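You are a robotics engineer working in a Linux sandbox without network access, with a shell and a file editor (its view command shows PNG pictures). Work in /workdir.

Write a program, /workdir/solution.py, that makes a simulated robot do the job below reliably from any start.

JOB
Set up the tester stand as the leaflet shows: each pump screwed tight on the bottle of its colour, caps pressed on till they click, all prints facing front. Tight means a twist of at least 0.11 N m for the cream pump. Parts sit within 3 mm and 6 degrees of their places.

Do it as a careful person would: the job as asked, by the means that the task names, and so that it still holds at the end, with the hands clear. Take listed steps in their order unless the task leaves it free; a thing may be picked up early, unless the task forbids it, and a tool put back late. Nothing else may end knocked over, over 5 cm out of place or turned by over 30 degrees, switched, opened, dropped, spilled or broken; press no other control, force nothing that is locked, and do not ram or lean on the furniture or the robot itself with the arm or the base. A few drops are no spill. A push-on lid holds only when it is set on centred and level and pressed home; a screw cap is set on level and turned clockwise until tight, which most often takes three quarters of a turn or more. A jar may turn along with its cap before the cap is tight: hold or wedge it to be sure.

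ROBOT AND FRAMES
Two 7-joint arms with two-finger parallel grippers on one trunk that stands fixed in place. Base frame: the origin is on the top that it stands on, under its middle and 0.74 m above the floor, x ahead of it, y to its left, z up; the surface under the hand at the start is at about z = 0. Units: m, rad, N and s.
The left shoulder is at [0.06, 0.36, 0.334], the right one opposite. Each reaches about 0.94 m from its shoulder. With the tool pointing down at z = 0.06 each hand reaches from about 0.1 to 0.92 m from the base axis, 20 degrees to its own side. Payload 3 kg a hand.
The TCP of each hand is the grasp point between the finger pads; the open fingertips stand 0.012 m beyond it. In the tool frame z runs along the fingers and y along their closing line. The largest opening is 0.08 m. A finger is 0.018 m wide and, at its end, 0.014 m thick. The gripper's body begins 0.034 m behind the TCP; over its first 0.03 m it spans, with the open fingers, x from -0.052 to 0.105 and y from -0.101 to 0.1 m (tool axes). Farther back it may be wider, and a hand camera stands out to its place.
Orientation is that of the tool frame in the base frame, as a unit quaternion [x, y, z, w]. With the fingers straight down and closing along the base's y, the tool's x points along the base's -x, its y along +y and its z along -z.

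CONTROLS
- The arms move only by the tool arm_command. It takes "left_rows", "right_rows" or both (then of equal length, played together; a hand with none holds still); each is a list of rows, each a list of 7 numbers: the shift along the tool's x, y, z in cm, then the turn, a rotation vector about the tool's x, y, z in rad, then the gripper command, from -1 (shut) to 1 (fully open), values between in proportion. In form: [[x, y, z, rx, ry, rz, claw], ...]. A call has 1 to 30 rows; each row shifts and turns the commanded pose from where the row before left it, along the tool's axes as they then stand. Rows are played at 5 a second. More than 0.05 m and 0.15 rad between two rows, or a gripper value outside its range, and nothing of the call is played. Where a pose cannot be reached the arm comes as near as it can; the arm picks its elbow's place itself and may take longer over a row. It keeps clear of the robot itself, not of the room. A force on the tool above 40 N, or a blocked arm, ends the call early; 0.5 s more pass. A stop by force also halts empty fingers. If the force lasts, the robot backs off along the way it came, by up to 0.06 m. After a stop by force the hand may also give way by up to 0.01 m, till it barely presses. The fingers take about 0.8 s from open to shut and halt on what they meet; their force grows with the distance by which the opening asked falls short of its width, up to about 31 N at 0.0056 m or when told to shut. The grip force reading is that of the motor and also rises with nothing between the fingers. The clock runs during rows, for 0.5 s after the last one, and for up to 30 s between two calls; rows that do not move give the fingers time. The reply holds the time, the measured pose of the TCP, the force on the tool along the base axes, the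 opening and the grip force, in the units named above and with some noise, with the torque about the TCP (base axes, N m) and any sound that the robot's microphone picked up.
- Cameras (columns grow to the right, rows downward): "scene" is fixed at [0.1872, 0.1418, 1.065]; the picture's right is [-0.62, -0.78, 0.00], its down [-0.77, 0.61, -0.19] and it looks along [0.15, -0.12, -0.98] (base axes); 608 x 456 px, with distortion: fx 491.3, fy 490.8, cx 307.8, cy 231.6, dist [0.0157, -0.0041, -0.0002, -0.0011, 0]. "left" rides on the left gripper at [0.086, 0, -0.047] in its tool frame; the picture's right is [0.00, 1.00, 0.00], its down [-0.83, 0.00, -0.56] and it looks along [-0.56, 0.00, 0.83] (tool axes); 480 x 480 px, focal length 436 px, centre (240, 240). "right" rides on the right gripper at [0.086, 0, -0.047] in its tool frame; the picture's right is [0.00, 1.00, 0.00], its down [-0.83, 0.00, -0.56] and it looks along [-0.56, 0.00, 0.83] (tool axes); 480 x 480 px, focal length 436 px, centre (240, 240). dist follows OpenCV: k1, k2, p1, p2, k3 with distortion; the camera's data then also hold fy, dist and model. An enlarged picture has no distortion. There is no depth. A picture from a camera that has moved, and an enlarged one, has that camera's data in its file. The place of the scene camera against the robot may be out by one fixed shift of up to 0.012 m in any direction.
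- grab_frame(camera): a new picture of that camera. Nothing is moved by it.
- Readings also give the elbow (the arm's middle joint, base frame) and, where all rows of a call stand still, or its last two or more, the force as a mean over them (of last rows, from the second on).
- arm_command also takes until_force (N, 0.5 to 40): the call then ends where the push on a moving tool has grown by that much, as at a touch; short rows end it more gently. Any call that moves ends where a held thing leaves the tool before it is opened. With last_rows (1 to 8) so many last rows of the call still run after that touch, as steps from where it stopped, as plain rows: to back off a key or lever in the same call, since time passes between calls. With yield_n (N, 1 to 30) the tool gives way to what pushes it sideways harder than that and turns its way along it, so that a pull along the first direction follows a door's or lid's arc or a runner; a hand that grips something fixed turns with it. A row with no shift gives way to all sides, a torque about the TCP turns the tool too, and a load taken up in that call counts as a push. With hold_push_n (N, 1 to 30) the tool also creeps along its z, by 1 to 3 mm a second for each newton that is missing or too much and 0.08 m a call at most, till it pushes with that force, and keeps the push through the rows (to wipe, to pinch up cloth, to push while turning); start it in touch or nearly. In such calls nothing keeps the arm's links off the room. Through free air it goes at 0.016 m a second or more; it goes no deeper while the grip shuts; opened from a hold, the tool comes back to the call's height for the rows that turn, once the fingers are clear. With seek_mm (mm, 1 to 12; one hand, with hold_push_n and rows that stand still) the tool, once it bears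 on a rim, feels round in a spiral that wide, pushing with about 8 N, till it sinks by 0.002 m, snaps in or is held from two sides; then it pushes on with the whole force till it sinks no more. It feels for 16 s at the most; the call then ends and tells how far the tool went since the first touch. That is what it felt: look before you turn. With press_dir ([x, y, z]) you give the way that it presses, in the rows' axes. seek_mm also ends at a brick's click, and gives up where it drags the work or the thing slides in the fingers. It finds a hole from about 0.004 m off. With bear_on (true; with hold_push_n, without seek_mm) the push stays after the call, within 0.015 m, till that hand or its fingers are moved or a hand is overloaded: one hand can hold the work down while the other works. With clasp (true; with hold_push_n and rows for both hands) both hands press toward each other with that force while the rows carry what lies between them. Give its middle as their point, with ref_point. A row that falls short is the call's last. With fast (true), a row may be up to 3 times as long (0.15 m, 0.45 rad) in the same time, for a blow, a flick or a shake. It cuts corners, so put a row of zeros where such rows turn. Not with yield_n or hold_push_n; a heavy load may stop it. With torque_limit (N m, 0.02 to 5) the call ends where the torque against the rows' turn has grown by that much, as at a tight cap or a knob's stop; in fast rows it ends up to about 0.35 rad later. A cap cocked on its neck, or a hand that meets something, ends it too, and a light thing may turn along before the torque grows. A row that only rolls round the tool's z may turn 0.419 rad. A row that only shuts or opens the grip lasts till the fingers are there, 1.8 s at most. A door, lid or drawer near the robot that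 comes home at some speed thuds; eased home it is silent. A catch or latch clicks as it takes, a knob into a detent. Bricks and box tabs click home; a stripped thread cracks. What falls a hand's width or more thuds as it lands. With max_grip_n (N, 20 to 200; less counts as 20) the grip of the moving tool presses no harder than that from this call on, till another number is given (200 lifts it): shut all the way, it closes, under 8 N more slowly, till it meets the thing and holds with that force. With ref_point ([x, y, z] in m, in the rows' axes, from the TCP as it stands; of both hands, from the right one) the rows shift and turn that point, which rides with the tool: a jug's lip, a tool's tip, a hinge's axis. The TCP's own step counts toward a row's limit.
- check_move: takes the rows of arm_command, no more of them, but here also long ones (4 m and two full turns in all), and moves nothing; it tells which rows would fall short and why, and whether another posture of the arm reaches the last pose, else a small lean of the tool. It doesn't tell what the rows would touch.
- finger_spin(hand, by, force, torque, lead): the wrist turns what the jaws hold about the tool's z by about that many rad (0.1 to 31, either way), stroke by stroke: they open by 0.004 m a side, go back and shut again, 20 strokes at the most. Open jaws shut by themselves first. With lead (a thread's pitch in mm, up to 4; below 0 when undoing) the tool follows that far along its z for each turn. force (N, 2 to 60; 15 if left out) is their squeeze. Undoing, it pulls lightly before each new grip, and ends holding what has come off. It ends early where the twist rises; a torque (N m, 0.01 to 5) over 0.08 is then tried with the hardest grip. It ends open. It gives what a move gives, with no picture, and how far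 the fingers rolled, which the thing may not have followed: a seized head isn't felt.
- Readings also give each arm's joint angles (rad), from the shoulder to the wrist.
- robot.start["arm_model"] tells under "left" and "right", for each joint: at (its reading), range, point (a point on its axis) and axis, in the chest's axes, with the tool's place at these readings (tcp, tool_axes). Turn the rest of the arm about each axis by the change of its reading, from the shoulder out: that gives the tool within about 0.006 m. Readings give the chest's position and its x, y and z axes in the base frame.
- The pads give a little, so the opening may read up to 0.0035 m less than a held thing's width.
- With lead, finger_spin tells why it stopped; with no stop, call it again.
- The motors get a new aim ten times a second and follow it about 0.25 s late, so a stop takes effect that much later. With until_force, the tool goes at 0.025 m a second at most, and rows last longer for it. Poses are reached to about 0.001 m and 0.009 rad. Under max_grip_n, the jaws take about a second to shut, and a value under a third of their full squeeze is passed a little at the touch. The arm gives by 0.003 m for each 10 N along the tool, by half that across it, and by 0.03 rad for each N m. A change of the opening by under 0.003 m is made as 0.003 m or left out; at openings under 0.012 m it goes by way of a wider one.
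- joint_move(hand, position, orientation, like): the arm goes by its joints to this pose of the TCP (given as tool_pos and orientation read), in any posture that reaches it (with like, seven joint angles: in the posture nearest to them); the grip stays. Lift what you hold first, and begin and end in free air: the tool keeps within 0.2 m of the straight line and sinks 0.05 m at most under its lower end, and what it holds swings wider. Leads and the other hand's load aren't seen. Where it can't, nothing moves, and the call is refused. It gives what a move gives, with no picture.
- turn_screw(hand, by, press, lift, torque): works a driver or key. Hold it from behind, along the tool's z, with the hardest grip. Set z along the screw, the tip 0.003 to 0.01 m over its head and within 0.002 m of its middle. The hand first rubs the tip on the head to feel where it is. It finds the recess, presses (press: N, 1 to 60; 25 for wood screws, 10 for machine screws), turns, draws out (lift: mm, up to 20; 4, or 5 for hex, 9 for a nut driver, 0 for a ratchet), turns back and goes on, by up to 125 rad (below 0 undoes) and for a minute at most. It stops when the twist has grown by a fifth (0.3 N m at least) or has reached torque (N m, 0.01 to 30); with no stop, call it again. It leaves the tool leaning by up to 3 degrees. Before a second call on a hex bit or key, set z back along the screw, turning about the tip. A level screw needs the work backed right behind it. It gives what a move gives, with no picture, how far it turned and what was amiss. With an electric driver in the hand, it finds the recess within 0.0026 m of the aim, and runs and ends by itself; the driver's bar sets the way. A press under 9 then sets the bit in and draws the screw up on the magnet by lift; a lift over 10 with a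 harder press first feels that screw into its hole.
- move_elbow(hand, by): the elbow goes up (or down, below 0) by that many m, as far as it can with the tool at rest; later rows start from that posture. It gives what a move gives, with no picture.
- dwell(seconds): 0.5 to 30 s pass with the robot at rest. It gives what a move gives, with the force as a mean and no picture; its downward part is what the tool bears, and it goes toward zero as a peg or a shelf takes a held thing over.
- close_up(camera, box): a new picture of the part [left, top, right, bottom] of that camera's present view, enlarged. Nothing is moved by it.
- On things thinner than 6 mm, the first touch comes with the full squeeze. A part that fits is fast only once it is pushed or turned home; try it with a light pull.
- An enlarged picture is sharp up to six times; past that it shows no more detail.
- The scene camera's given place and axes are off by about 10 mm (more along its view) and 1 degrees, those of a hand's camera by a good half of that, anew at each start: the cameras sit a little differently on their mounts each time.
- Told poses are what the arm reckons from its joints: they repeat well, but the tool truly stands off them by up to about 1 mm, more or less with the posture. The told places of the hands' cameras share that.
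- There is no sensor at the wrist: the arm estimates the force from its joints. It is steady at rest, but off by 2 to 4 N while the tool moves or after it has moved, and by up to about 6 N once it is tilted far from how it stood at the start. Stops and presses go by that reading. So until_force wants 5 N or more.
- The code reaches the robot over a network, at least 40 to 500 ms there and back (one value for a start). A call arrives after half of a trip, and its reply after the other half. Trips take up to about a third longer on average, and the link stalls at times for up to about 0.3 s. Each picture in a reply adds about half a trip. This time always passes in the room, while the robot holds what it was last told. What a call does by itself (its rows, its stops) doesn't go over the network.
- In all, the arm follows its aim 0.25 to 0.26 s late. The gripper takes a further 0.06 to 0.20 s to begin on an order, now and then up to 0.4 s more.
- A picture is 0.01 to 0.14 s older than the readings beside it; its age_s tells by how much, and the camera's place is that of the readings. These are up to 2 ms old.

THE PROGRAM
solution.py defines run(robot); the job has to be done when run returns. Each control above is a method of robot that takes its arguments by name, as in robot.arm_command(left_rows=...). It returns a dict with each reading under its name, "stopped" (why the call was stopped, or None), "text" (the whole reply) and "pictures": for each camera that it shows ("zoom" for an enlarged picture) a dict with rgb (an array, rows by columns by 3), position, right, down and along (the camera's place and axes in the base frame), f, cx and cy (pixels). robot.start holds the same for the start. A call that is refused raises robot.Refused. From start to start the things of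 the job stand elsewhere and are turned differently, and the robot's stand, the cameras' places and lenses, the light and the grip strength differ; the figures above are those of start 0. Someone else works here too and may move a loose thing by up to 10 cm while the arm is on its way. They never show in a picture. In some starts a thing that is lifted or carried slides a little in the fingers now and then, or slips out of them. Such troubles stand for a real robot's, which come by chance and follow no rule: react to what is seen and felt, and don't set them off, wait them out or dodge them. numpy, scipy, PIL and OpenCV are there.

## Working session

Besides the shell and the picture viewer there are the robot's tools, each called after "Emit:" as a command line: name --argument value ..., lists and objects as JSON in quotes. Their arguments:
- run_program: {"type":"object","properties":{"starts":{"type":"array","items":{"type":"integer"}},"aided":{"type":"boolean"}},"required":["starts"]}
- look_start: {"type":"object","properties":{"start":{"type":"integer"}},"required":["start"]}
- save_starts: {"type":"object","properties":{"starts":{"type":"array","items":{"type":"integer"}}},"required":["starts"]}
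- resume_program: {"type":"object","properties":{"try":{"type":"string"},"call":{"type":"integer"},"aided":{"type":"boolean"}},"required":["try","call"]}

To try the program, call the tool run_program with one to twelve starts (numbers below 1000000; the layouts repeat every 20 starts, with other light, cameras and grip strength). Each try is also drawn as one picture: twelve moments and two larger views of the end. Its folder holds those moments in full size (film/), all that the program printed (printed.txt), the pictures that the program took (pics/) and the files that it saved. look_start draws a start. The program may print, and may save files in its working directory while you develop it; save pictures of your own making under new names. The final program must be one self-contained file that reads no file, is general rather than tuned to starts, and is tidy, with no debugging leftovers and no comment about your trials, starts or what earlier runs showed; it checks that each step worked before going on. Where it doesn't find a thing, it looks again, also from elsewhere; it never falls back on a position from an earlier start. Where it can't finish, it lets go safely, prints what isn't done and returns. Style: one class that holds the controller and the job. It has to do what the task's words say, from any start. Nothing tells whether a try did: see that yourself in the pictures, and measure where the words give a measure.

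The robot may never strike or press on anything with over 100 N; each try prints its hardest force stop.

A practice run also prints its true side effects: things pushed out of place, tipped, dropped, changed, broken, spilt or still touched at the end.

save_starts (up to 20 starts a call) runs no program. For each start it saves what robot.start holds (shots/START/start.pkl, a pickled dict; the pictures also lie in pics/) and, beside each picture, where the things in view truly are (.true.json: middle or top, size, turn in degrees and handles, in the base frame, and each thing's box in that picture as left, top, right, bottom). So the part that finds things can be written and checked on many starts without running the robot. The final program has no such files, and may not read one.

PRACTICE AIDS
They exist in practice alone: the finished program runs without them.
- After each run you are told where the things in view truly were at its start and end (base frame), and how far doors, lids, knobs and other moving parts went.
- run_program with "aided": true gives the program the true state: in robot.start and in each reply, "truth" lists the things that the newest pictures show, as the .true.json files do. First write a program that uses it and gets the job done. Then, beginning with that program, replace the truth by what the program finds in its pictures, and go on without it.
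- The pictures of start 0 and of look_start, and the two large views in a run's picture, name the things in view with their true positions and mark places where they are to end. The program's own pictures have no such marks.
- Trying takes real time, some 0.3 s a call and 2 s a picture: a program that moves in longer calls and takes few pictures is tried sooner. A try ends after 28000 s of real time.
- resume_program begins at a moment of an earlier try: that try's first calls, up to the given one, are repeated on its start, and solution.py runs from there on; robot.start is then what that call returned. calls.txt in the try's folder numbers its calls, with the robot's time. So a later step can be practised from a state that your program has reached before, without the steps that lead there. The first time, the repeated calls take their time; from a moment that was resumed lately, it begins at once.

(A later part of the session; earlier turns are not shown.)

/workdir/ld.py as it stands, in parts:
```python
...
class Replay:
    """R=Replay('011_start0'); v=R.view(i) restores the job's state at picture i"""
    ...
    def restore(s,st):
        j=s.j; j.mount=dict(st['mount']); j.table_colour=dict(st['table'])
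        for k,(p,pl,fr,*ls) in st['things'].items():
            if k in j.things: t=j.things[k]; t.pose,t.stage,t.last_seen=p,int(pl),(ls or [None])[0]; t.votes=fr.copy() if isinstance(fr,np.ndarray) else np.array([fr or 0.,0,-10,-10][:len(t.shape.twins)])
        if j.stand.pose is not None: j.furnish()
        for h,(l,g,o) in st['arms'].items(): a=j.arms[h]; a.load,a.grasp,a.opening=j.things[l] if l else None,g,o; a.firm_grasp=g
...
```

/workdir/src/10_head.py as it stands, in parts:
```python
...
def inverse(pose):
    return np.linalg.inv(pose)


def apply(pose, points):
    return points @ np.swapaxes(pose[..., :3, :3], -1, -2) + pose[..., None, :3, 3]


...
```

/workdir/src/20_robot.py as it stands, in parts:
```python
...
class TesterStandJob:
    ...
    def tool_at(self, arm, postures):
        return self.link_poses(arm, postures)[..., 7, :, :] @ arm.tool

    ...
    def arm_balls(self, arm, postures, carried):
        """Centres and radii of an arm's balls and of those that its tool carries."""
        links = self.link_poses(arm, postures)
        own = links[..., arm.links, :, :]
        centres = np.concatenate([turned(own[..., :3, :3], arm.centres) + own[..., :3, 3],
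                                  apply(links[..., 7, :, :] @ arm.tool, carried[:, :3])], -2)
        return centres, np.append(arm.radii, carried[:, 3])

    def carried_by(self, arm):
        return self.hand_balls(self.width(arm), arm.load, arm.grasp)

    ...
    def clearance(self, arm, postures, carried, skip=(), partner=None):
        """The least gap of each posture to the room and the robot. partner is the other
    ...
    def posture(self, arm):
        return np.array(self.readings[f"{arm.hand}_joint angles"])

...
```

```bash
cd /workdir && cat src/50_steps.py src/90_run.py dev.py r_full.py ld.py rv.py build.sh
```

```text
    # The steps of the leaflet

    @staticmethod
    def first_rest(thing):
        """Where a part comes to rest in its seat, before it is screwed or pressed home."""
        return thing.seat @ shift(z=HANDLING[thing.kind].rests_at)

    @staticmethod
    def in_place(thing):
        off = inverse(thing.seat) @ thing.pose
        return (length(off[:2, 3]) < 0.004 and -0.003 < off[2, 3] < HANDLING[thing.kind].rests_at + 0.003
                and tilt_of(off) < 1.8 * DEGREE and (thing.shape.round or abs(yaw_of(off)) < 5 * DEGREE))

    def check_seat(self, thing, views, seat):
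        """Sees that a part that was let go stands upright where it should."""
        thing.pose = seat
        if thing.kind == "card":
            seen = self.refit(self.stand, views) @ inverse(self.stand.pose)
            pose = self.refined(thing, views, seen @ seat)
        else:
            seen, pose = np.eye(4), self.refit(thing, views, (0.002, 0.002, 1e-6, 1e-6, 1e-6, 0.03))
        thing.pose = inverse(seen) @ pose
        if self.snugness(thing, views, pose, EDGE_ERROR) < 0.62 or self.credit(thing, views, pose) < 0.3:
            self.lose(thing)
        if thing.pose is None or not self.in_place(thing):
            thing.stage = 0
            raise Setback(f"the {thing.name} does not sit in its place")
        thing.pose = seat

    def install(self, thing, base, entry=np.eye(4)):
        """Brings a part to its seat on a base, which it enters in the pose entry."""
        arm = next((arm for arm in self.arms.values() if arm.load is thing), None)
        if not arm:
            self.inspect(thing)
            if self.in_place(thing):
                return
            arm = self.fetch(thing, partial(self.way_in, thing, thing.seat @ entry, base))
        views = self.let_go(arm, self.set_in(arm, thing.seat @ entry, base))
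        self.check_seat(thing, views, self.first_rest(thing))

    def plan_press(self, cap):
        """The arm, the tool's pose and the way that put the shut fingers' lowest edge on a cap."""
        for lean in (0, 15, 30, 45):
            plans = []
            for arm, pitch in product(self.arms.values(), {lean, -lean}):
                touch = (shift(z=cap.shape.boxes[0, 1, 2]) @ pointing(0, pitch * DEGREE)
                         @ shift(-0.007 * np.sign(pitch), 0, -tip_depth(0)))
                way = self.access(arm, cap, cap.pose, touch, -self.grip_width(cap, touch) / 2)
                if way:
                    plans.append((way.cost + 1.5 * (arm is not self.active), arm, cap.pose @ way.turn @ touch, way))
            if plans:
                return min(plans, key=lambda plan: plan[0])[1:]
        raise NoWay("no hand can press the cap")

    def press_home(self, cap):
        """Presses a cap down with shut fingers, a little at a time, till it clicks."""
        if not self.clicked:
            arm, touch, way = self.plan_press(cap)
            self.take_turn(arm, way.posture)
            self.set_fingers(arm, 0.0)
            self.glide(arm, shift(z=0.015) @ touch)
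            self.settle(arm, shift(z=0.015) @ touch)
            self.glide(arm, shift(z=0.002) @ touch, 0.005, touch=8)
            for _ in range(22):
                if self.clicked or self.readings[f"{arm.hand}_contact_force"][2] > 35:
                    break
                self.play(arm, [np.append(-0.001 * touch[2, :3], np.zeros(3))])
            self.glide(arm, shift(z=way.top) @ touch)
        if not self.clicked:
            self.lose(cap)
            raise Setback("a cap did not click")
        cap.pose = cap.seat

    def plan_strokes(self, pump):
        """The arm, its posture over a pump, and the arc through which the hand can turn there."""
        grip, step = pump.seat @ shift(z=HANDLING["pump"].grips[0][1] * MM), 10 * DEGREE
        bottle, hand = self.things[f"{pump.colour} bottle"], self.hand_balls(ROUND_COLLAR)
        poses = np.array([shift(*grip[:3, 3]) @ pointing(-index * step) for index in range(36)])
        gaps = np.min([self.hand_gaps(shift(z=z) @ poses, hand, [pump, bottle]).min(1)
                       for z in (0, 0.03, 0.06)], 0)
        plans = []
        for arm, first in product(self.arms.values(), range(0, 36, 2)):
            free = np.cumprod(np.roll(gaps, -first) > 0.004).sum()
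            arc, sense = min(STROKE, (free - 2) * step), -np.sign(arm.base[1])

            def lack(postures):
                end = postures[:, 6] + sense * arc
                return 20 * np.maximum(np.maximum(arm.limits[6, 0] - end, end - arm.limits[6, 1]) + 0.45, 0)

            line = [shift(z=z) @ poses[first] for z in (0.08, 0.04, 0)]
            found = arc > 0.3 and self.best_posture(arm, line, hand, [], self.parking(self.other(arm)), lack)
            if found:
                plans.append((found[0] + 8 / arc + 0.6 * (arm is not self.active), arm, found[1], line[-1], arc))
        if not plans:
            raise NoWay(f"no hand can turn the {pump.name}")
        return min(plans, key=lambda plan: plan[0])[1:]

    def tighten(self, pump):
        """Screws a pump down stroke by stroke, till the twist rises."""
        arm, posture, lowest, arc = self.plan_strokes(pump)
        self.take_turn(arm, posture)
        self.set_fingers(arm, ROUND_COLLAR)
        lowest[:2, 3] = self.refit(pump, [self.snapshot(arm.hand)])[:2, 3]
        above, lead = pump.pose[2, 3] - pump.seat[2, 3], PITCH_OF_THREAD * MM / (2 * np.pi)
        if self.glide(arm, shift(z=above) @ lowest, 0.005, touch=7):
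            self.lose(pump)
            raise Setback(f"the fingers met something on their way to the {pump.name}")
        for _ in range(int(24 / arc)):
            self.settle(arm, shift(z=max(above, arc * lead)) @ lowest)
            reply = self.call("finger_spin", hand=arm.hand, by=arc, force=20, torque=TWIST, lead=PITCH_OF_THREAD)
            above = max(above - reply["fingers rolled"] * lead, 0)
            pump.pose = pump.seat @ shift(z=above)
            tight = "torque" in (reply["stopped"] or "")
            self.set_fingers(arm, ROUND_COLLAR)
            if tight:
                break
            back = turn_of(inverse(self.tool(arm)) @ lowest)[2]
            self.play(arm, [np.array([0, 0, 0, 0, 0, back / 7])] * 7)
        self.check_seat(pump, self.let_go(arm, Record(opening=ROUND_COLLAR, top=0.08, rise=UP)), pump.seat)
        if not tight:
            raise Setback(f"the {pump.name} does not come tight")

    def prepare(self, stand):
        """Finds the stand, calibrates the hands' cameras on it and surveys the table."""
        self.find_stand()
        arms = sorted(self.arms.values(), key=lambda arm: -length(arm.base - stand.pose[:3, 3]))
        self.survey([view for arm in arms for view in self.calibrate(arm)])
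        self.floor = 0.0

    def free_block(self, stand):
        """Moves the price block now if the filled stand would leave no way to fetch it."""
        block = self.things["block"]
        onward = partial(self.way_in, block, block.seat @ BLOCK_LEAN, stand)
        later = {name: thing.seat for name, thing in self.things.items() if thing.kind in ("bottle", "pump", "cap")}
        for _ in range(4):
            self.inspect(block)
            with self.imagining(later):
                if self.certainty(block) > 0.2 and upright(block.pose) and self.plan(block, onward):
                    return
            try:
                self.relocate(block, onward, later)
            except NoWay:
                return

    def review(self, stand):
        """Looks at the finished stand from the front; a part that is not right is done again."""
        views = self.look_at(stand.pose[:3, 3] + 0.08 * UP, 0.4, leans=(55, 45), thing=stand,
                             headings=yaw_of(stand.pose) + np.array((90, 70, 110, 50, 130)) * DEGREE)
        for thing in self.things.values():
            if thing.kind in MARKS:
                if self.gone(thing, views):
                    self.lose(thing)
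                    continue
                thing.pose = thing.seat
                self.read_mark(thing, views)
                thing.stage *= self.in_place(thing)

    def steps(self):
        """The leaflet's steps: what each achieves, for which thing, the stage that the thing
        has then reached, and how."""
        things = self.things

        def step(aim, name, stage, action, *details):
            return Record(aim=aim, thing=things[name], stage=stage, tries=0,
                          action=partial(action, things[name], *details))

        steps = [step("a survey of the table", "stand", 1, self.prepare),
                 step("a clear way to the price block", "stand", 2, self.free_block)]
        steps += [step(f"the {colour} bottle in its socket", f"{colour} bottle", 1, self.install, self.stand)
                  for colour in COLOURS]
        for colour in COLOURS:
            pump = f"{colour} pump"
            steps += [step(f"the {pump} on its bottle", pump, 1, self.install, things[f"{colour} bottle"]),
                      step(f"the {pump} screwed tight", pump, 2, self.tighten)]
        for number, colour in enumerate(COLOURS, 1):
            steps += [step(f"a cap on the {colour} pump", f"cap {number}", 1, self.install, things[f"{colour} pump"]),
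                      step(f"the {colour} pump's cap pressed home", f"cap {number}", 2, self.press_home)]
        return steps + [step("the price block in its slot", "block", 1, self.install, self.stand, BLOCK_LEAN),
                        step("the card in its slot", "card", 1, self.install, self.stand),
                        step("a last look at the stand", "stand", 3, self.review)]

    # Keeping going

    def back_out(self):
        """Takes each hand back up the way it came; an empty one opens a little first."""
        for arm in self.arms.values():
            if arm.above is not None and length((arm.above - self.tool(arm))[:3, 3]) > 0.01:
                if not arm.load:
                    self.set_fingers(arm, max(arm.opening, self.width(arm) + 0.008))
                self.glide(arm, arm.above, 0.012)

    def put_back(self, keep=None):
        """Returns what the hands hold to where it was taken, but for the thing to keep."""
        for arm in self.arms.values():
            if arm.load and arm.load is not keep:
                self.set_down(arm, arm.origin)

    def attempt(self, step):
        """Tries a step once. A part that has failed to go in is taken afresh every other time."""
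        step.tries += 1
        try:
            self.put_back(step.thing if step.tries % 2 == 0 else None)
            step.action()
            step.thing.stage = step.stage
        except (Setback, self.robot.Refused) as setback:
            print(f"Setback: {setback}.")
            with suppress(Setback, self.robot.Refused):
                self.back_out()

    def withdraw(self):
        """Frees the hands and takes them away from the work."""
        with suppress(Setback, self.robot.Refused):
            self.put_back()
        for arm in self.arms.values():
            with suppress(Setback, self.robot.Refused):
                if arm.load:
                    self.glide(arm, shift(z=-self.tool(arm)[2, 3]) @ self.tool(arm), 0.005, touch=6)
                    self.let_go(arm, Record(opening=self.width(arm) + 0.016, top=HIGH, rise=UP))
                if self.stand.stage:
                    self.travel(arm, self.parking(arm))

    def work(self):
        """Does the job, and tells what is left undone."""
        steps = self.steps()
        while (undone := [step for step in steps if step.thing.stage < step.stage]) and undone[0].tries < TRIES:
            self.attempt(undone[0])
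        self.withdraw()
        return [step.aim for step in undone]


def run(robot):
    undone = TesterStandJob(robot).work()
    print(f"Not done: {'; '.join(undone)}." if undone else "The tester stand is set up.")


import pickle, time, traceback, sys
np.set_printoptions(precision=4, suppress=True, linewidth=170)
TRUE_NAME = {"bottle": "hand cream bottle", "pump": "cream pump", "cap": "dust cap", "block": "price block",
             "card": "poster card", "rack": "pump rack", "rest": "card rest"}
TRUE_MID = {"bottle": .0475, "pump": -.01, "cap": .0145, "block": .013, "card": .09, "rack": .037, "rest": .016}
class Dev(TesterStandJob):
    def __init__(self, robot):
        super().__init__(robot); self.log = []; self.calls = []; self.n = 0; self.truth = []; self.t0 = time.time(); self.cpu = time.process_time()
    def say(self, *a):
        print(f"[{self.n} {self.readings['time']:.0f}s]", *a); self.note(*a)
    def note(self, *a):
        print(f"[{self.n} {self.readings['time']:.0f}s p{len(self.log)}]", *a, file=open("notes.txt", "a"))
    def back_out(self):
        self.note("SETBACK", sys.exc_info()[1]); super().back_out()
    def call(self, control, **k):
        try:
            return super().call(control, **k)
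        except self.robot.Refused as e:
            self.calls.append(dict(n=self.n, control=control, hand=k.get("hand"), by="REFUSED", k=k, before=self.posture(self.arms[k.get("hand", "left")]), p=len(self.log), state=self.state(), reply={a: b for a, b in self.readings.items() if a not in ("pictures", "truth", "text", "arm_model")}))
            self.note("REFUSED", control, str(e)[:200]); raise
    def heard_reply(self, control, k, reply):
        self.n += 1; self.reply = reply
        hand = k.get("hand") or next((h for h in HANDS if f"{h}_rows" in k), None)
        if hand and "time" in reply:
            by = "<".join(f.name for f in traceback.extract_stack()[::-1] if f.name not in ("heard_reply", "f", "call", "play"))[:45]
            self.calls.append(dict(n=self.n, control=control, hand=hand, by=by, k=k, before=self.posture(self.arms[hand]), p=len(self.log), reply={a: b for a, b in reply.items() if a not in ("pictures", "truth", "text")}))
            print(self.n, f"{reply['time']:.0f}s p{len(self.log)}", hand[0], control[:5], by, reply[f"{hand}_tool_pos"], "F", reply[f"{hand}_contact_force"], "w", reply[f"{hand}_gripper_width"], (reply["stopped"] or "")[:90], reply.get("heard") or "", file=open("moves.txt", "a"))
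        if reply.get("stopped") and not ("until_force" in k and "as much as was asked" in reply["stopped"]):
            (self.note if control == "finger_spin" or "seek_mm" in k else self.say)("STOP", control, reply["stopped"][:130])
        if "seek_mm" in k: self.note("SEEK", reply["stopped"], {a: b for a, b in reply.items() if not a.startswith(("left", "right", "chest")) and a not in ("pictures", "truth", "text", "stopped")})
        if reply.get("heard"): (self.note if reply["heard"] == "snap" else self.say)("heard", reply["heard"])
        if control == "grab_frame": self.truth = reply.get("truth") or []
    def snapshot(self, camera):
        v = super().snapshot(camera); pic = self.reply["pictures"][camera]
        self.log.append(dict(n=self.n, cam=camera, by=sys._getframe(1).f_code.co_name + "<" + sys._getframe(2).f_code.co_name,
            pic={**pic, "rgb": cv2.imencode(".png", np.asarray(pic["rgb"]))[1].tobytes()}, truth=self.truth,
            readings={k: x for k, x in self.readings.items() if k not in ("pictures", "text", "truth", "arm_model")}, state=self.state()))
        v.truth = self.truth
        return v
    def measure_load(self, arm, base):
        firm = arm.firm_grasp; th = arm.load
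        seen = super().measure_load(arm, base); d = inverse(firm) @ arm.grasp
        self.note("   load", len(self.log) - 1, th.name, "SLID" if firm is not arm.firm_grasp else "", (d[:3, 3] / MM).round(1), (turn_of(d) / DEGREE).round(1), self.err(th), "base", ((seen - base.pose)[:2, 3] / MM).round(1))
        return seen
    def attempt(self, step):
        super().attempt(step); th = step.thing
        if th.stage >= step.stage: self.note("done", step.aim, self.active and self.active.hand, self.err(th), [t.name for t in self.missing()] or "")
    def locate(self, thing, views):
        ok = super().locate(thing, views)
        if thing.last_seen is not None: self.note("   locate", thing.name, ok and (f"up {thing.pose[2, :3].round(2)} merit {self.merit(thing, views, thing.pose):.2f}", self.err(thing)))
        return ok
    def take(self, thing, arm, grasp, way):
        self.note("   take", thing.name, arm.hand, "up", thing.pose[2, :3].round(2), "grasp", (grasp[:3, 3] / MM).round(), grasp[:3, 2].round(2), f"cost {way.cost:.1f} top {way.top:.3f} votes", thing.votes.round(1))
        super().take(thing, arm, grasp, way)
    def set_down(self, arm, way):
        self.say("   set_down", arm.load.name, way.spot[:3, 3], way.spot[2, :3].round(2)); super().set_down(arm, way)
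    def state(self):
        return dict(mount=dict(self.mount), table=dict(self.table_colour),
                    things={k: (t.pose, t.stage, None if t.votes is None else t.votes.copy(), t.last_seen) for k, t in self.things.items()},
                    arms={h: (a.load and a.load.name, a.grasp, a.opening) for h, a in self.arms.items()})
    def err(self, thing, truth=None):
        c = [t for t in (self.truth if truth is None else truth) if t["name"] == TRUE_NAME.get(thing.kind)]
        if not c or thing.pose is None: return ""
        mid = (thing.pose @ shift(z=TRUE_MID[thing.kind]))[:3, 3]
        t = min(c, key=lambda t: length(mid - t["centre"]))
        dy = (yaw_of(thing.pose) / DEGREE - t["yaw"] + 180) % 360 - 180
        return f"err {np.round((mid - t['centre']) / MM, 1)}" + (f" yaw {dy:.1f}" if thing.kind in ("bottle", "block", "card", "rack", "rest") else "") + f" tilt {tilt_of(thing.pose) / DEGREE:.1f}/{t['tilt']}"
    def save(self):
        pickle.dump(dict(log=self.log, calls=self.calls, end=self.state(), start={k: v for k, v in self.robot.start.items() if k != "pictures"} | {"pictures": {"scene": {"position": self.robot.start["pictures"]["scene"]["position"]}}}), open("log.pkl", "wb"))
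        self.say(f"real {time.time() - self.t0:.0f}s cpu {time.process_time() - self.cpu:.0f}s pictures {len(self.log)}")
class Spy:
    def __init__(self, robot): self.r = robot; self.start = robot.start; self.Refused = robot.Refused; self.job = None
    def __getattr__(self, name):
        def f(**k):
            reply = getattr(self.r, name)(**k); self.job.heard_reply(name, k, reply); return reply
        return f
def make(robot, cls=Dev):
    spy = Spy(robot); spy.job = cls(spy); return spy.job
def run(robot):
    j = make(robot)
    try:
        j.say("LEFT", j.work())
    except Exception:
        traceback.print_exc(file=sys.stdout)
    finally:
        j.save()
import pickle,time,lg,glob,json,sys
exec(''.join(open(f).read() for f in sorted(glob.glob('src/[1-8]*.py'))))
np.set_printoptions(precision=4,suppress=True,linewidth=170)
class Fake:
    class Refused(Exception): pass
    def __init__(s,start): s.start=start
    def grab_frame(s,camera): return {'pictures':{camera:s.start['pictures'][camera]}}
def job(s): return TesterStandJob(Fake(pickle.load(open(f'shots/{s}/start.pkl','rb'))))
def show(j,v,things=None,sc=1,poses=None):
    im=cv2.resize(np.clip(v.raw,0,255).astype(np.uint8),None,fx=sc,fy=sc,interpolation=cv2.INTER_CUBIC)
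    for k,th in enumerate(things or j.things.values()):
        pose=th.pose if poses is None else poses[k]
        if pose is None or not th.colour: continue
        for P,col in((j.outline(v,th,pose)[0],(255,0,0)),(j.inner_lines(v,th,pose)[0],(0,80,255))):
            for u in (j.project(v,P)[0]+.5)*sc-.5: cv2.circle(im,(int(u[0]*16),int(u[1]*16)),12,col,-1,cv2.LINE_AA,4)
    return im
exec(open('dev.py').read())
class Replay:
    """R=Replay('011_start0'); v=R.view(i) restores the job's state at picture i"""
    def __init__(s,run):
        s.d=pickle.load(open(f'runs/{run}/log.pkl','rb')); s.log=s.d['log']; s.fake=Fake(s.d['start']); s.j=Dev(s.fake); s.j.readings=s.log[0]['readings']
    def restore(s,st):
        j=s.j; j.mount=dict(st['mount']); j.table_colour=dict(st['table'])
        for k,(p,pl,fr,*ls) in st['things'].items():
            if k in j.things: t=j.things[k]; t.pose,t.stage,t.last_seen=p,int(pl),(ls or [None])[0]; t.votes=fr.copy() if isinstance(fr,np.ndarray) else np.array([fr or 0.,0,-10,-10][:len(t.shape.twins)])
        if j.stand.pose is not None: j.furnish()
        for h,(l,g,o) in st['arms'].items(): a=j.arms[h]; a.load,a.grasp,a.opening=j.things[l] if l else None,g,o; a.firm_grasp=g
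    def view(s,i,restore=True):
        e=s.log[i]; j=s.j
        if restore: s.restore(e['state'])
        j.readings=e['readings']; j.truth=e['truth']
        pic={**e['pic'],'rgb':cv2.imdecode(np.frombuffer(e['pic']['rgb'],np.uint8),1)}
        s.fake.grab_frame=lambda camera:{'pictures':{camera:pic}}
        v=TesterStandJob.snapshot(j,e['cam']); v.truth=e['truth']; return v
    def index(s): return ' '.join(f"{i}:{e['n']}{e['cam'][0]}:{e['by']}" for i,e in enumerate(s.log))
# rv.py RUN ncols scale idx..   (overlay = the state just after that picture was used)
from ld import *
R=Replay(sys.argv[1])
if len(sys.argv)<3: print(R.index()); sys.exit()
ims=[]; idx=[int(i)%len(R.log) for i in sys.argv[4:]]
for i in idx:
    v=R.view(i); nxt=R.log[i+1]['state'] if i+1<len(R.log) else R.d['end']
    held=[a.load for a in R.j.arms.values() if a.load]; R.restore(nxt)
    for a in R.j.arms.values():
        if a.load and a.load in held: a.load.pose=R.j.tool(a)@inverse(a.grasp)
        elif a.load: a.load.pose=R.log[i]['state']['things'][a.load.name][0]
    ims.append(show(R.j,v))
lg.mont(ims,'pics/a.png',int(sys.argv[2]),float(sys.argv[3]),[f"{i} n{R.log[i]['n']} {R.log[i]['by']}" for i in idx])
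#!/bin/bash
# build.sh [dev tail]
cd /workdir; cat src/[1-8]*.py > solution.py
if [ -n "$1" ]; then cat "$@" >> solution.py; else cat src/90_run.py >> solution.py; fi
python -m py_compile solution.py
```

```bash
cd /workdir && ls runs/019_start29 && cut -c1-230 runs/019_start29/notes.txt
```

```text
calls.txt
film
film.png
log.pkl
moves.txt
notes.txt
pics
printed.txt
solution.py
[43 64s p16] REFUSED joint_move it found no way there; nothing moved
[43 64s p16] REFUSED joint_move it found no way there; nothing moved
[58 90s p20] done a survey of the table right  
[58 90s p20]    take block right up [-0.  0.  1.] grasp [ 0.  0. 29.] [ 0.71 -0.   -0.71] cost 6.1 top 0.135 votes [  0.   -2.1 -10.  -12.1]
[69 139s p22]    set_down block [ 0.4726 -0.5872 -0.    ] [0. 0. 1.]
[87 168s p26]    locate block ('up [ 0. -0.  1.] merit 0.89', 'err [-1.3  0.6  0. ] yaw -179.5 tilt 0.0/0')
[89 171s p27] done a clear way to the price block right  
[92 180s p28]    take green bottle right up [0. 0. 1.] grasp [ 0.  0. 72.] [ 0.  0. -1.] cost 2.8 top 0.135 votes [ 1.3 -0.3]
[112 216s p31]    load 30 green bottle  [-0.8 -0.   0. ] [-0.  0. -0.] err [-1.2  0.7 -0.2] yaw -0.0 tilt 0.4/0 base [ 0.7 -0.5]
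[114 219s p32]    load 31 green bottle  [-0.8 -0.  -0. ] [-0.  0. -0.] err [-1.7  0.5 -0. ] yaw -0.0 tilt 0.4/0 base [0.  0.5]
[124 232s p34] done the green bottle in its socket right err [-0.9  0.9 -0.5] yaw -0.0 tilt 0.0/0 
[124 232s p34] REFUSED joint_move it found no way there; nothing moved
[128 244s p35]    take pink bottle left up [ 0. -0.  1.] grasp [ 0.  0. 75.] [ 0.    0.5  -0.87] cost 2.9 top 0.135 votes [ 1.  -0.3]
[147 294s p37] STOP joint_move stopped (left hand): the arm was blocked (forearm on something outside); the commanded pose is now the measured one
[147 298s p37] SETBACK the left arm was stopped on its way: stopped (left hand): the arm was blocked (forearm on something outside); the commanded pose is now the measured one
[151 303s p38]    load 37 pink bottle  [0.1 0.9 0.1] [-0. -0. -0.] err [-1.1  1.3 -0.1] yaw 0.1 tilt 0.1/0 base [0.2 0.6]
[153 306s p39]    load 38 pink bottle  [0.2 0.8 0.1] [-0. -0. -0.] err [-0.9  0.5 -0.4] yaw -0.4 tilt 0.4/0 base [0.2 0.8]
[160 316s p41] done the pink bottle in its socket left err [-0.8 -0.2 -0.5] yaw -0.0 tilt 0.0/0 
[162 318s p42]    take orange bottle left up [0. 0. 1.] grasp [ 0.  0. 72.] [ 0.  0. -1.] cost 2.0 top 0.135 votes [1.5 0. ]
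[180 349s p45]    load 44 orange bottle  [-0.3  0.7  0. ] [-0.  0.  0.] err [-1.6 -0.2 -0.6] yaw 0.3 tilt 0.3/0 base [-0.2  0.4]
[182 352s p46]    load 45 orange bottle  [-0.5  0.7 -0. ] [ 0. -0.  0.] err [-1.3  0.4  0.4] yaw -0.2 tilt 0.3/0 base [-0.2  0.2]
[192 364s p48] done the orange bottle in its socket left err [-1.7 -0.3 -0.5] yaw -0.0 tilt 0.0/0 
[192 364s p48]    take green pump right up [-0.  0.  1.] grasp [ 0.  0. 14.] [ 0.  0. -1.] cost 0.5 top 0.121 votes [0.]
[208 395s p51]    load 50 green pump  [-1.1 -0.5  0. ] [ 0.  0. -0.] err [-1.9 -1.5  0.1] tilt 0.2/0 base [-0.4 -1. ]
[210 397s p52]    load 51 green pump  [-0.7 -0.4  0. ] [ 0.  0. -0.] err [-1.  -1.3  0.5] tilt 0.1/0 base [-0.1 -1.1]
[218 412s p54] done the green pump on its bottle right err [-0.9 -0.1 -0. ] tilt 0.0/0 
[248 495s p55] STOP finger_spin the twist at the wrist rose to the torque asked for
[255 516s p57] done the green pump screwed tight right err [-0.9 -0.1 -0. ] tilt 0.0/0 
[255 516s p57]    take pink pump right up [-0.  0.  1.] grasp [ 0.  0. 14.] [ 0.  0. -1.] cost 0.3 top 0.121 votes [0.]
[268 538s p60]    load 59 pink pump  [-0.5 -0.6  0. ] [0. 0. 0.] err [-1.1 -0.6  0.7] tilt 0.3/0 base [-0.6 -0. ]
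[270 540s p61]    load 60 pink pump  [-0.6 -0.6  0. ] [0. 0. 0.] err [-1.5 -0.8  0.7] tilt 0.3/0 base [-0.7 -0.1]
[278 555s p63] done the pink pump on its bottle right err [-0.8 -0.2 -0. ] tilt 0.0/0 
[311 639s p64] STOP finger_spin the twist at the wrist rose to the torque asked for
[318 660s p66] done the pink pump screwed tight right err [-0.8 -0.2 -0. ] tilt 0.0/0 
[318 660s p66]    take orange pump right up [-0.  0.  1.] grasp [ 0.  0. 14.] [ 0.  0. -1.] cost 0.3 top 0.121 votes [0.]
[331 682s p69]    load 68 orange pump  [ 0.  -0.1 -0. ] [0. 0. 0.] err [-0.9 -0.3  0. ] tilt 0.2/0 base [ 0.3 -0.3]
[333 684s p70]    load 69 orange pump  [-0.6 -0.3 -0. ] [ 0. -0.  0.] err [-1.5 -0.6  0.2] tilt 0.4/1 base [ 0.1 -0.2]
[341 698s p72] done the orange pump on its bottle right err [-0.7 -0.3 -0. ] tilt 0.0/0 
[374 784s p73] STOP finger_spin the twist at the wrist rose to the torque asked for
[381 805s p75] done the orange pump screwed tight right err [-1.7 -0.3 -0. ] tilt 0.0/0 
[381 805s p75]    take cap 1 left up [-0.  0.  1.] grasp [ 0.  0. 20.] [ 0.  0. -1.] cost 1.8 top 0.135 votes [  0.  -18.5]
[389 822s p77] SETBACK the cap 1 is no longer where it was seen
[395 833s p79]    locate cap 1 ('up [ 0. -0.  1.] merit 0.77', 'err [-1.6  0.1 -0.5] tilt 0.0/0')
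[395 833s p79]    take cap 1 left up [ 0. -0.  1.] grasp [ 0.  0. 20.] [ 0.  0. -1.] cost 1.5 top 0.135 votes [ 0. -2.]
[410 860s p82]    load 81 cap 1  [-0.2  0.7 -0. ] [ 0. -0. -0.] err [-1.6  0.4  0.6] tilt 0.1/0 base [0.6 0.1]
[412 862s p83]    load 82 cap 1  [ 0.3  0.6 -0. ] [-0. -0. -0.] err [-1.  -0.1  0.2] tilt 0.0/1 base [ 1.1 -0. ]
[422 874s p85] done a cap on the green pump left err [-0.9 -0.1  0.3] tilt 0.0/0 
[439 892s p85] heard snap
[440 894s p85] done the green pump's cap pressed home left err [-0.9 -0.1 -1.5] tilt 0.0/0 
[440 894s p85]    take cap 2 right up [0. 0. 1.] grasp [ 0.  0. 20.] [ 0.  0. -1.] cost 2.0 top 0.135 votes [  0. -16.]
[456 922s p88]    load 87 cap 2  [ 0.2 -0.3  0. ] [ 0.  0. -0.] err [-1.7 -0.3  0.3] tilt 0.2/0 base [-0.   0.3]
[458 925s p89]    load 88 cap 2  [ 0.4 -0.5 -0. ] [ 0.  0. -0.] err [-1.6 -0.4 -0.2] tilt 0.4/1 base [0.2 0.6]
[465 935s p91] done a cap on the pink pump right err [-0.8 -1.2  0.3] tilt 0.0/0 
[478 949s p91] heard snap
[479 951s p91] done the pink pump's cap pressed home right err [-0.8 -1.2 -1.5] tilt 0.0/0 
[479 951s p91]    take cap 3 right up [0. 0. 1.] grasp [ 0.  0. 20.] [ 0.  0. -1.] cost 1.6 top 0.135 votes [  0.  -12.8]
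[494 977s p94]    load 93 cap 3  [ 0.1 -0.3  0. ] [0. 0. 0.] err [-1.  -1.3  0.3] tilt 0.5/0 base [0.3 0.1]
[496 979s p95]    load 94 cap 3  [ 0.7 -0.1 -0. ] [0. 0. 0.] err [-0.3 -0.9  0.5] tilt 0.1/0 base [0.7 0.5]
[503 989s p97] done a cap on the orange pump right err [-0.7 -0.3  0.3] tilt 0.0/0 
[517 1003s p97] heard snap
[518 1006s p97] done the orange pump's cap pressed home right err [-0.7 -0.3 -1.5] tilt 0.0/0 
[518 1006s p97]    take block right up [-0.  0.  1.] grasp [-42.   0.  26.] [-0.  0. -1.] cost 0.7 top 0.135 votes [ 1.6  0.  -1.6  0. ]
[532 1035s p99] REFUSED joint_move it found no way there; nothing moved
[536 1039s p100]    load 99 block  [ 0.  -0.2  0.1] [-0.  0.  0.] err [ 0.7 -0.1  0.6] yaw -0.0 tilt 19.9/20 base [1.3 0.6]
[538 1042s p101]    load 100 block  [ 0.  -0.2  0.1] [-0.  0.  0.] err [ 0.1 -0.3  1. ] yaw -0.0 tilt 19.9/20 base [1.5 0.4]
[548 1054s p103] done the price block in its slot right err [-1.  -0.4 -0. ] yaw -0.0 tilt 0.0/0 
[551 1059s p104]    take card right up [-0. -0.  1.] grasp [  0.   0. 170.] [-0.  0. -1.] cost 1.4 top 0.055 votes [1. 0.]
[569 1086s p108]    load 107 card SLID [ 0.8 -0.1  0.1] [ 0.1 -0.3 -0.2] err [-0.9  0.9  0. ] yaw -0.1 tilt 0.6/0 base [-0.5  0. ]
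[572 1090s p110]    load 109 card SLID [-0.4  0.1 -0.4] [-0.   0.1  0. ] err [-0.5  0.3 -0.6] yaw -0.1 tilt 0.4/1 base [0. 0.]
[582 1104s p112] done the card in its slot left err [-1.4 -0.8 -0. ] yaw -0.0 tilt 0.0/0 
[585 1109s p113] done a last look at the stand right  ['pink bottle', 'cap 2', 'cap 3']
[589 1115s p115]    locate pink bottle False
[589 1115s p115]    locate cap 2 False
[589 1115s p115]    locate cap 3 False
[591 1119s p116]    locate pink bottle False
[591 1119s p116]    locate cap 2 False
[591 1119s p116]    locate cap 3 False
[603 1153s p119] REFUSED joint_move it found no way there; nothing moved
[618 1178s p123]    locate pink bottle ('up [ 0. -0.  1.] merit 0.67', 'err [-2.7 -3.3 -0.5] yaw -13.4 tilt 0.0/0')
[618 1178s p123]    locate cap 2 False
[618 1178s p123]    locate cap 3 False
[644 1240s p130]    locate cap 2 False
[644 1240s p130]    locate cap 3 False
[644 1240s p130] REFUSED joint_move it found no way there; nothing moved
[645 1253s p130] REFUSED joint_move it found no way there; nothing moved
[647 1258s p130] STOP joint_move stopped (left hand): the force on the tool passed its limit at 191 N (the readings are from after the stop); the commanded pose is
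[647 1260s p130] SETBACK the left arm was stopped on its way: stopped (left hand): the force on the tool passed its limit at 191 N (the readings are from after the stop); the commanded pose is now the measured one
[652 1270s p131] done the pink bottle in its socket left err [-2.2 -1.  -0.5] yaw -3.7 tilt 0.0/0 ['cap 2', 'cap 3']
[656 1275s p133]    locate cap 2 False
[656 1275s p133]    locate cap 3 False
[658 1278s p134]    locate cap 2 False
[658 1278s p134]    locate cap 3 False
[682 1325s p141]    locate cap 2 False
[682 1325s p141]    locate cap 3 False
[702 1367s p147]    locate cap 2 False
[702 1367s p147]    locate cap 3 False
[722 1416s p154]    locate cap 2 ('up [1. 0. 0.] merit 0.60', 'err [-355.9 -364.4 -112.5] tilt 90.0/0')
[722 1416s p154]    locate cap 3 False
[722 1416s p154] SETBACK no arm can take the cap 2 to its place
[722 1416s p154] SETBACK no arm can take the cap 2 to its place
[722 1416s p154] SETBACK no arm can take the cap 2 to its place
[722 1416s p154] SETBACK no arm can take the cap 2 to its place
[722 1416s p154] SETBACK no arm can take the cap 2 to its place
[722 1416s p154] SETBACK no arm can take the cap 2 to its place
[722 1416s p154] SETBACK no arm can take the cap 2 to its place
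[723 1451s p154] LEFT ['a cap on the pink pump', "the pink pump's cap pressed home", 'a cap on the orange pump', "the orange pump's cap pressed home"]
[723 1451s p154] real 1705s cpu 272s pictures 154
```

```bash
cd /workdir && sed -n '/^14[0-9] /p;/^15[0-3] /p;/^64[0-9] /p;/^65[0-2] /p' runs/019_start29/moves.txt | cut -c1-250
```

```text
141 284s p37 l arm_c glide<grip<take<take<fetch<install<attempt<at [-0.038, 0.1604, 0.0757] F [1.5, 0.6, 2.4] w 0.0661  
142 284s p37 l arm_c glide<settle<grip<take<take<fetch<install<att [-0.0383, 0.1605, 0.0748] F [1.9, 0.7, 2.2] w 0.0661  
143 286s p37 l arm_c set_fingers<grip<take<take<fetch<install<atte [-0.0383, 0.16, 0.075] F [0.6, 0.1, 0.8] w 0.0426  
144 288s p37 l arm_c glide<lift<take<take<fetch<install<attempt<at [-0.0547, 0.1567, 0.1046] F [0.8, 1.4, -1.1] w 0.0426  
145 290s p37 l arm_c glide<lift<take<take<fetch<install<attempt<at [-0.1136, 0.1444, 0.2106] F [1.3, 1.8, -0.7] w 0.0426  
146 294s p37 l joint swing<travel<take_turn<hover<set_in<install<a [-0.3347, 0.2706, 0.6679] F [-0.1, 2.0, -2.1] w 0.0426  
147 298s p37 l joint swing<travel<take_turn<hover<set_in<install<a [-0.1066, 0.2728, 0.6067] F [-1.9, -0.5, -2.0] w 0.0426 stopped (left hand): the arm was blocked (forearm on something outside); the commanded pos 
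148 301s p37 l joint swing<travel<take_turn<hover<set_in<install<a [0.264, 0.0047, 0.3094] F [0.1, 0.8, -0.5] w 0.0426  
149 302s p37 l joint swing<travel<take_turn<hover<set_in<install<a [0.3237, -0.1004, 0.2103] F [-0.2, 1.7, -0.9] w 0.0426  
150 303s p37 l arm_c glide<hover<set_in<install<attempt<attempt<wo [0.3242, -0.0987, 0.2094] F [0.4, 2.0, -1.3] w 0.0426  
152 306s p38 l arm_c glide<hover<set_in<install<attempt<attempt<wo [0.3243, -0.0992, 0.1171] F [1.5, 1.9, -1.0] w 0.0426  
640 1232s p129 r joint swing<swing<travel<take_turn<look_at<survey<s [0.0479, -0.7448, 0.4126] F [-1.1, -0.7, -1.7] w 0.0081  
641 1234s p129 l joint swing<travel<take_turn<look_at<survey<search< [0.2205, 0.3597, 0.7075] F [0.0, 1.3, -1.9] w 0.0  
642 1238s p129 l joint swing<travel<take_turn<look_at<survey<search< [0.0128, 0.4784, 0.5662] F [-0.8, 2.3, -0.3] w 0.0  
643 1240s p129 l joint swing<travel<take_turn<look_at<survey<search< [-0.0415, 0.6098, 0.3147] F [-0.2, -0.4, 1.3] w 0.0  
645 1253s p130 l joint swing<travel<take_turn<look_at<survey<search< [-0.0413, 0.6097, 0.4745] F [-0.4, -0.2, 0.4] w 0.0  
646 1258s p130 l joint swing<travel<take_turn<look_at<survey<search< [0.0881, 0.4601, 0.8405] F [1.4, 1.6, -0.6] w 0.0  
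647 1260s p130 l joint swing<swing<travel<take_turn<look_at<survey<s [0.3305, 0.4188, 0.735] F [1.3, 1.1, -0.3] w 0.0 stopped (left hand): the force on the tool passed its limit at 191 N (the readings are fro 
648 1262s p130 l joint swing<travel<take_turn<look_at<inspect<instal [0.213, 0.3935, 0.8348] F [1.1, 0.5, 0.4] w 0.0  
649 1265s p130 l joint swing<travel<take_turn<look_at<inspect<instal [0.1863, 0.3362, 0.5663] F [0.4, 1.8, 2.2] w 0.0  
650 1268s p130 l joint swing<swing<travel<take_turn<look_at<inspect< [0.3614, 0.1134, 0.4663] F [-1.1, 1.4, 0.1] w 0.0  
651 1270s p130 l joint swing<swing<travel<take_turn<look_at<inspect< [0.2625, -0.1457, 0.2251] F [0.3, -0.3, 0.6] w 0.0  
```

```bash
cd /workdir && cat > t25.py <<'EOF'
from ld import *
R=Replay(sys.argv[1]); j=R.j
for n in map(int,sys.argv[2:]):
    cs=R.d['calls']; i=[k for k,c in enumerate(cs) if c['n']==n and c['by']!='REFUSED'][0]; c=cs[i]
    R.restore(R.log[min(c['p'],len(R.log)-1)]['state'] ); j.readings=c['reply']; arm=j.arms[c['hand']]
    print(n,c['k'],'\n before',c['before'],'\n after',j.posture(arm), 'elbow', c['reply'][arm.hand+'_elbow'])
    goal=np.array(c['k']['like']); P=np.linspace(c['before'],goal,11)
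    car=j.carried_by(arm); print(' clear',j.clearance(arm,P,car)); print(' tool',j.tool_at(arm,P)[:,:3,3].round(3).tolist())
    print(' frac',((j.posture(arm)-c['before'])/(goal-c['before'])).round(2), 'clear now', j.clearance(arm,j.posture(arm)[None],car))
    cen,rad=j.arm_balls(arm,j.posture(arm),car); print(np.column_stack([arm.links,cen[:len(arm.links)],apply(inverse(j.stand.pose),cen[:len(arm.links)]),rad[:len(arm.links)]]).round(3))
    L=apply(inverse(j.stand.pose),cen[len(arm.links):]); print(' hand in stand frame',L.min(0),L.max(0))
print(R.d['start']['pictures']['scene']['position'])
EOF
python t25.py 019_start29 147 647; ls runs/019_start29/film
```

```text
147 {'hand': 'left', 'position': [-0.10489460051269792, 0.27380852378897524, 0.6075644038159886], 'orientation': [0.708754369940343, 0.6724574554720648, -0.09708929643203318, -0.18984699678645467], 'like': [1.225, -1.204, 0.169, 2.176, 0.702, 2.311, 0.089]} 
 before [ 2.089 -0.18   0.583  1.312  0.319  2.194 -0.298] 
 after [ 1.716 -1.147  0.094  2.227  0.586  2.065  0.407] elbow [0.089, 0.613, 0.5389]
 clear [0.06   0.06   0.06   0.06   0.0537 0.056  0.06   0.06   0.0549 0.0531 0.0571]
 tool [[-0.335, 0.271, 0.668], [-0.304, 0.257, 0.668], [-0.274, 0.246, 0.667], [-0.245, 0.239, 0.664], [-0.216, 0.237, 0.661], [-0.19, 0.237, 0.656], [-0.166, 0.241, 0.649], [-0.146, 0.248, 0.641], [-0.128, 0.256, 0.631], [-0.115, 0.265, 0.62], [-0.105, 0.274, 0.608]]
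 frac [ 0.43  0.94  1.18  1.06  0.7  -1.1   1.82] clear now [-0.025]
[[ 0.     0.06   0.36   0.083 -0.512  0.138  0.083  0.087]
 [ 0.     0.06   0.36   0.15  -0.512  0.138  0.15   0.087]
 [ 0.     0.06   0.36   0.227 -0.512  0.138  0.227  0.087]
 [ 0.     0.045  0.36   0.01  -0.522  0.127  0.01   0.105]
 [ 0.    -0.01   0.36   0.01  -0.561  0.088  0.01   0.105]
 [ 1.     0.001  0.369  0.334 -0.56   0.102  0.334  0.085]
 [ 1.     0.119  0.351  0.334 -0.463  0.174  0.334  0.085]
 [ 2.     0.072  0.445  0.373 -0.563  0.207  0.373  0.077]
 [ 2.     0.083  0.517  0.405 -0.606  0.265  0.405  0.077]
 [ 2.     0.093  0.588  0.438 -0.649  0.322  0.438  0.077]
 [ 3.     0.035  0.623  0.534 -0.715  0.306  0.534  0.077]
 [ 3.     0.143  0.603  0.543 -0.624  0.368  0.543  0.077]
 [ 4.     0.073  0.58   0.651 -0.658  0.302  0.651  0.077]
 [ 4.     0.059  0.519  0.683 -0.625  0.25   0.683  0.077]
 [ 5.     0.015  0.484  0.728 -0.632  0.194  0.728  0.06 ]
 [ 5.    -0.021  0.45   0.766 -0.632  0.144  0.766  0.06 ]
 [ 5.    -0.04   0.406  0.796 -0.615  0.1    0.796  0.06 ]
 [ 5.    -0.052  0.355  0.824 -0.587  0.055  0.824  0.06 ]
 [ 6.     0.005  0.326  0.795 -0.526  0.074  0.795  0.073]
 [ 6.    -0.029  0.244  0.788 -0.492 -0.007  0.788  0.065]
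 [ 6.    -0.011  0.237  0.829 -0.475  0.001  0.829  0.065]]
 hand in stand frame [-0.6206 -0.1008  0.5463] [-0.4685  0.0392  0.7657]
647 {'hand': 'left', 'position': [0.41727636202649143, 0.34335339731949177, 0.6390008044538713], 'orientation': [0.9111410987237332, 0.3044055971269699, 0.20182156259266418, 0.19085907766448137], 'like': [-0.8303221991275458, -0.9133248945337828, 0.3294447790759531, 2.1259807494679266, 0.7296610434881945, 1.5509775721632764, -2.9628699999999997]} 
 before [-1.157 -1.065 -0.356  1.784  0.785  1.859 -2.878] 
 after [-0.92  -1.014  0.093  2.053  0.721  1.571 -2.889] elbow [-0.0699, 0.1762, 0.5711]
 clear [ 0.0437  0.0524  0.0544  0.0325  0.0045 -0.0192 -0.032  -0.032  -0.032  -0.032  -0.032 ]
 tool [[0.088, 0.46, 0.84], [0.129, 0.463, 0.831], [0.169, 0.463, 0.82], [0.209, 0.46, 0.805], [0.247, 0.452, 0.788], [0.283, 0.441, 0.768], [0.317, 0.427, 0.747], [0.347, 0.409, 0.722], [0.374, 0.389, 0.696], [0.398, 0.367, 0.668], [0.417, 0.343, 0.639]]
 frac [0.73 0.34 0.66 0.79 1.16 0.93 0.13] clear now [-0.032]
[[ 0.     0.06   0.36   0.083 -0.512  0.138  0.083  0.087]
 [ 0.     0.06   0.36   0.15  -0.512  0.138  0.15   0.087]
 [ 0.     0.06   0.36   0.227 -0.512  0.138  0.227  0.087]
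 [ 0.     0.045  0.36   0.01  -0.522  0.127  0.01   0.105]
 [ 0.    -0.01   0.36   0.01  -0.561  0.088  0.01   0.105]
 [ 1.     0.108  0.324  0.334 -0.452  0.146  0.334  0.085]
 [ 1.     0.012  0.396  0.334 -0.571  0.13   0.334  0.085]
 [ 2.     0.011  0.296  0.384 -0.501  0.058  0.384  0.077]
 [ 2.    -0.029  0.242  0.426 -0.492 -0.009  0.426  0.077]
 [ 2.    -0.07   0.189  0.467 -0.483 -0.075  0.467  0.077]
 [ 3.    -0.028  0.141  0.566 -0.419 -0.079  0.566  0.077]
 [ 3.    -0.112  0.212  0.575 -0.528 -0.089  0.575  0.077]
 [ 4.    -0.044  0.194  0.684 -0.467 -0.053  0.684  0.077]
 [ 4.    -0.003  0.238  0.719 -0.47   0.008  0.719  0.077]
 [ 5.     0.048  0.246  0.77  -0.439  0.049  0.77   0.06 ]
 [ 5.     0.092  0.258  0.813 -0.416  0.088  0.813  0.06 ]
 [ 5.     0.129  0.285  0.846 -0.41   0.133  0.846  0.06 ]
 [ 5.     0.164  0.323  0.876 -0.412  0.185  0.876  0.06 ]
 [ 6.     0.136  0.377  0.84  -0.469  0.204  0.84   0.073]
 [ 6.     0.189  0.439  0.875 -0.477  0.285  0.875  0.065]
 [ 6.     0.157  0.444  0.906 -0.502  0.266  0.906  0.065]]
 hand in stand frame [-0.5006  0.2958  0.7028] [-0.3101  0.4265  0.8736]
[ 0.6853 -0.7508  0.6287]
00_0s.png
01_34s.png
02_82s.png
03_158s.png
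04_226s.png
05_324s.png
06_511s.png
07_706s.png
08_871s.png
09_1018s.png
10_1258s.png
11_1451s.png
```

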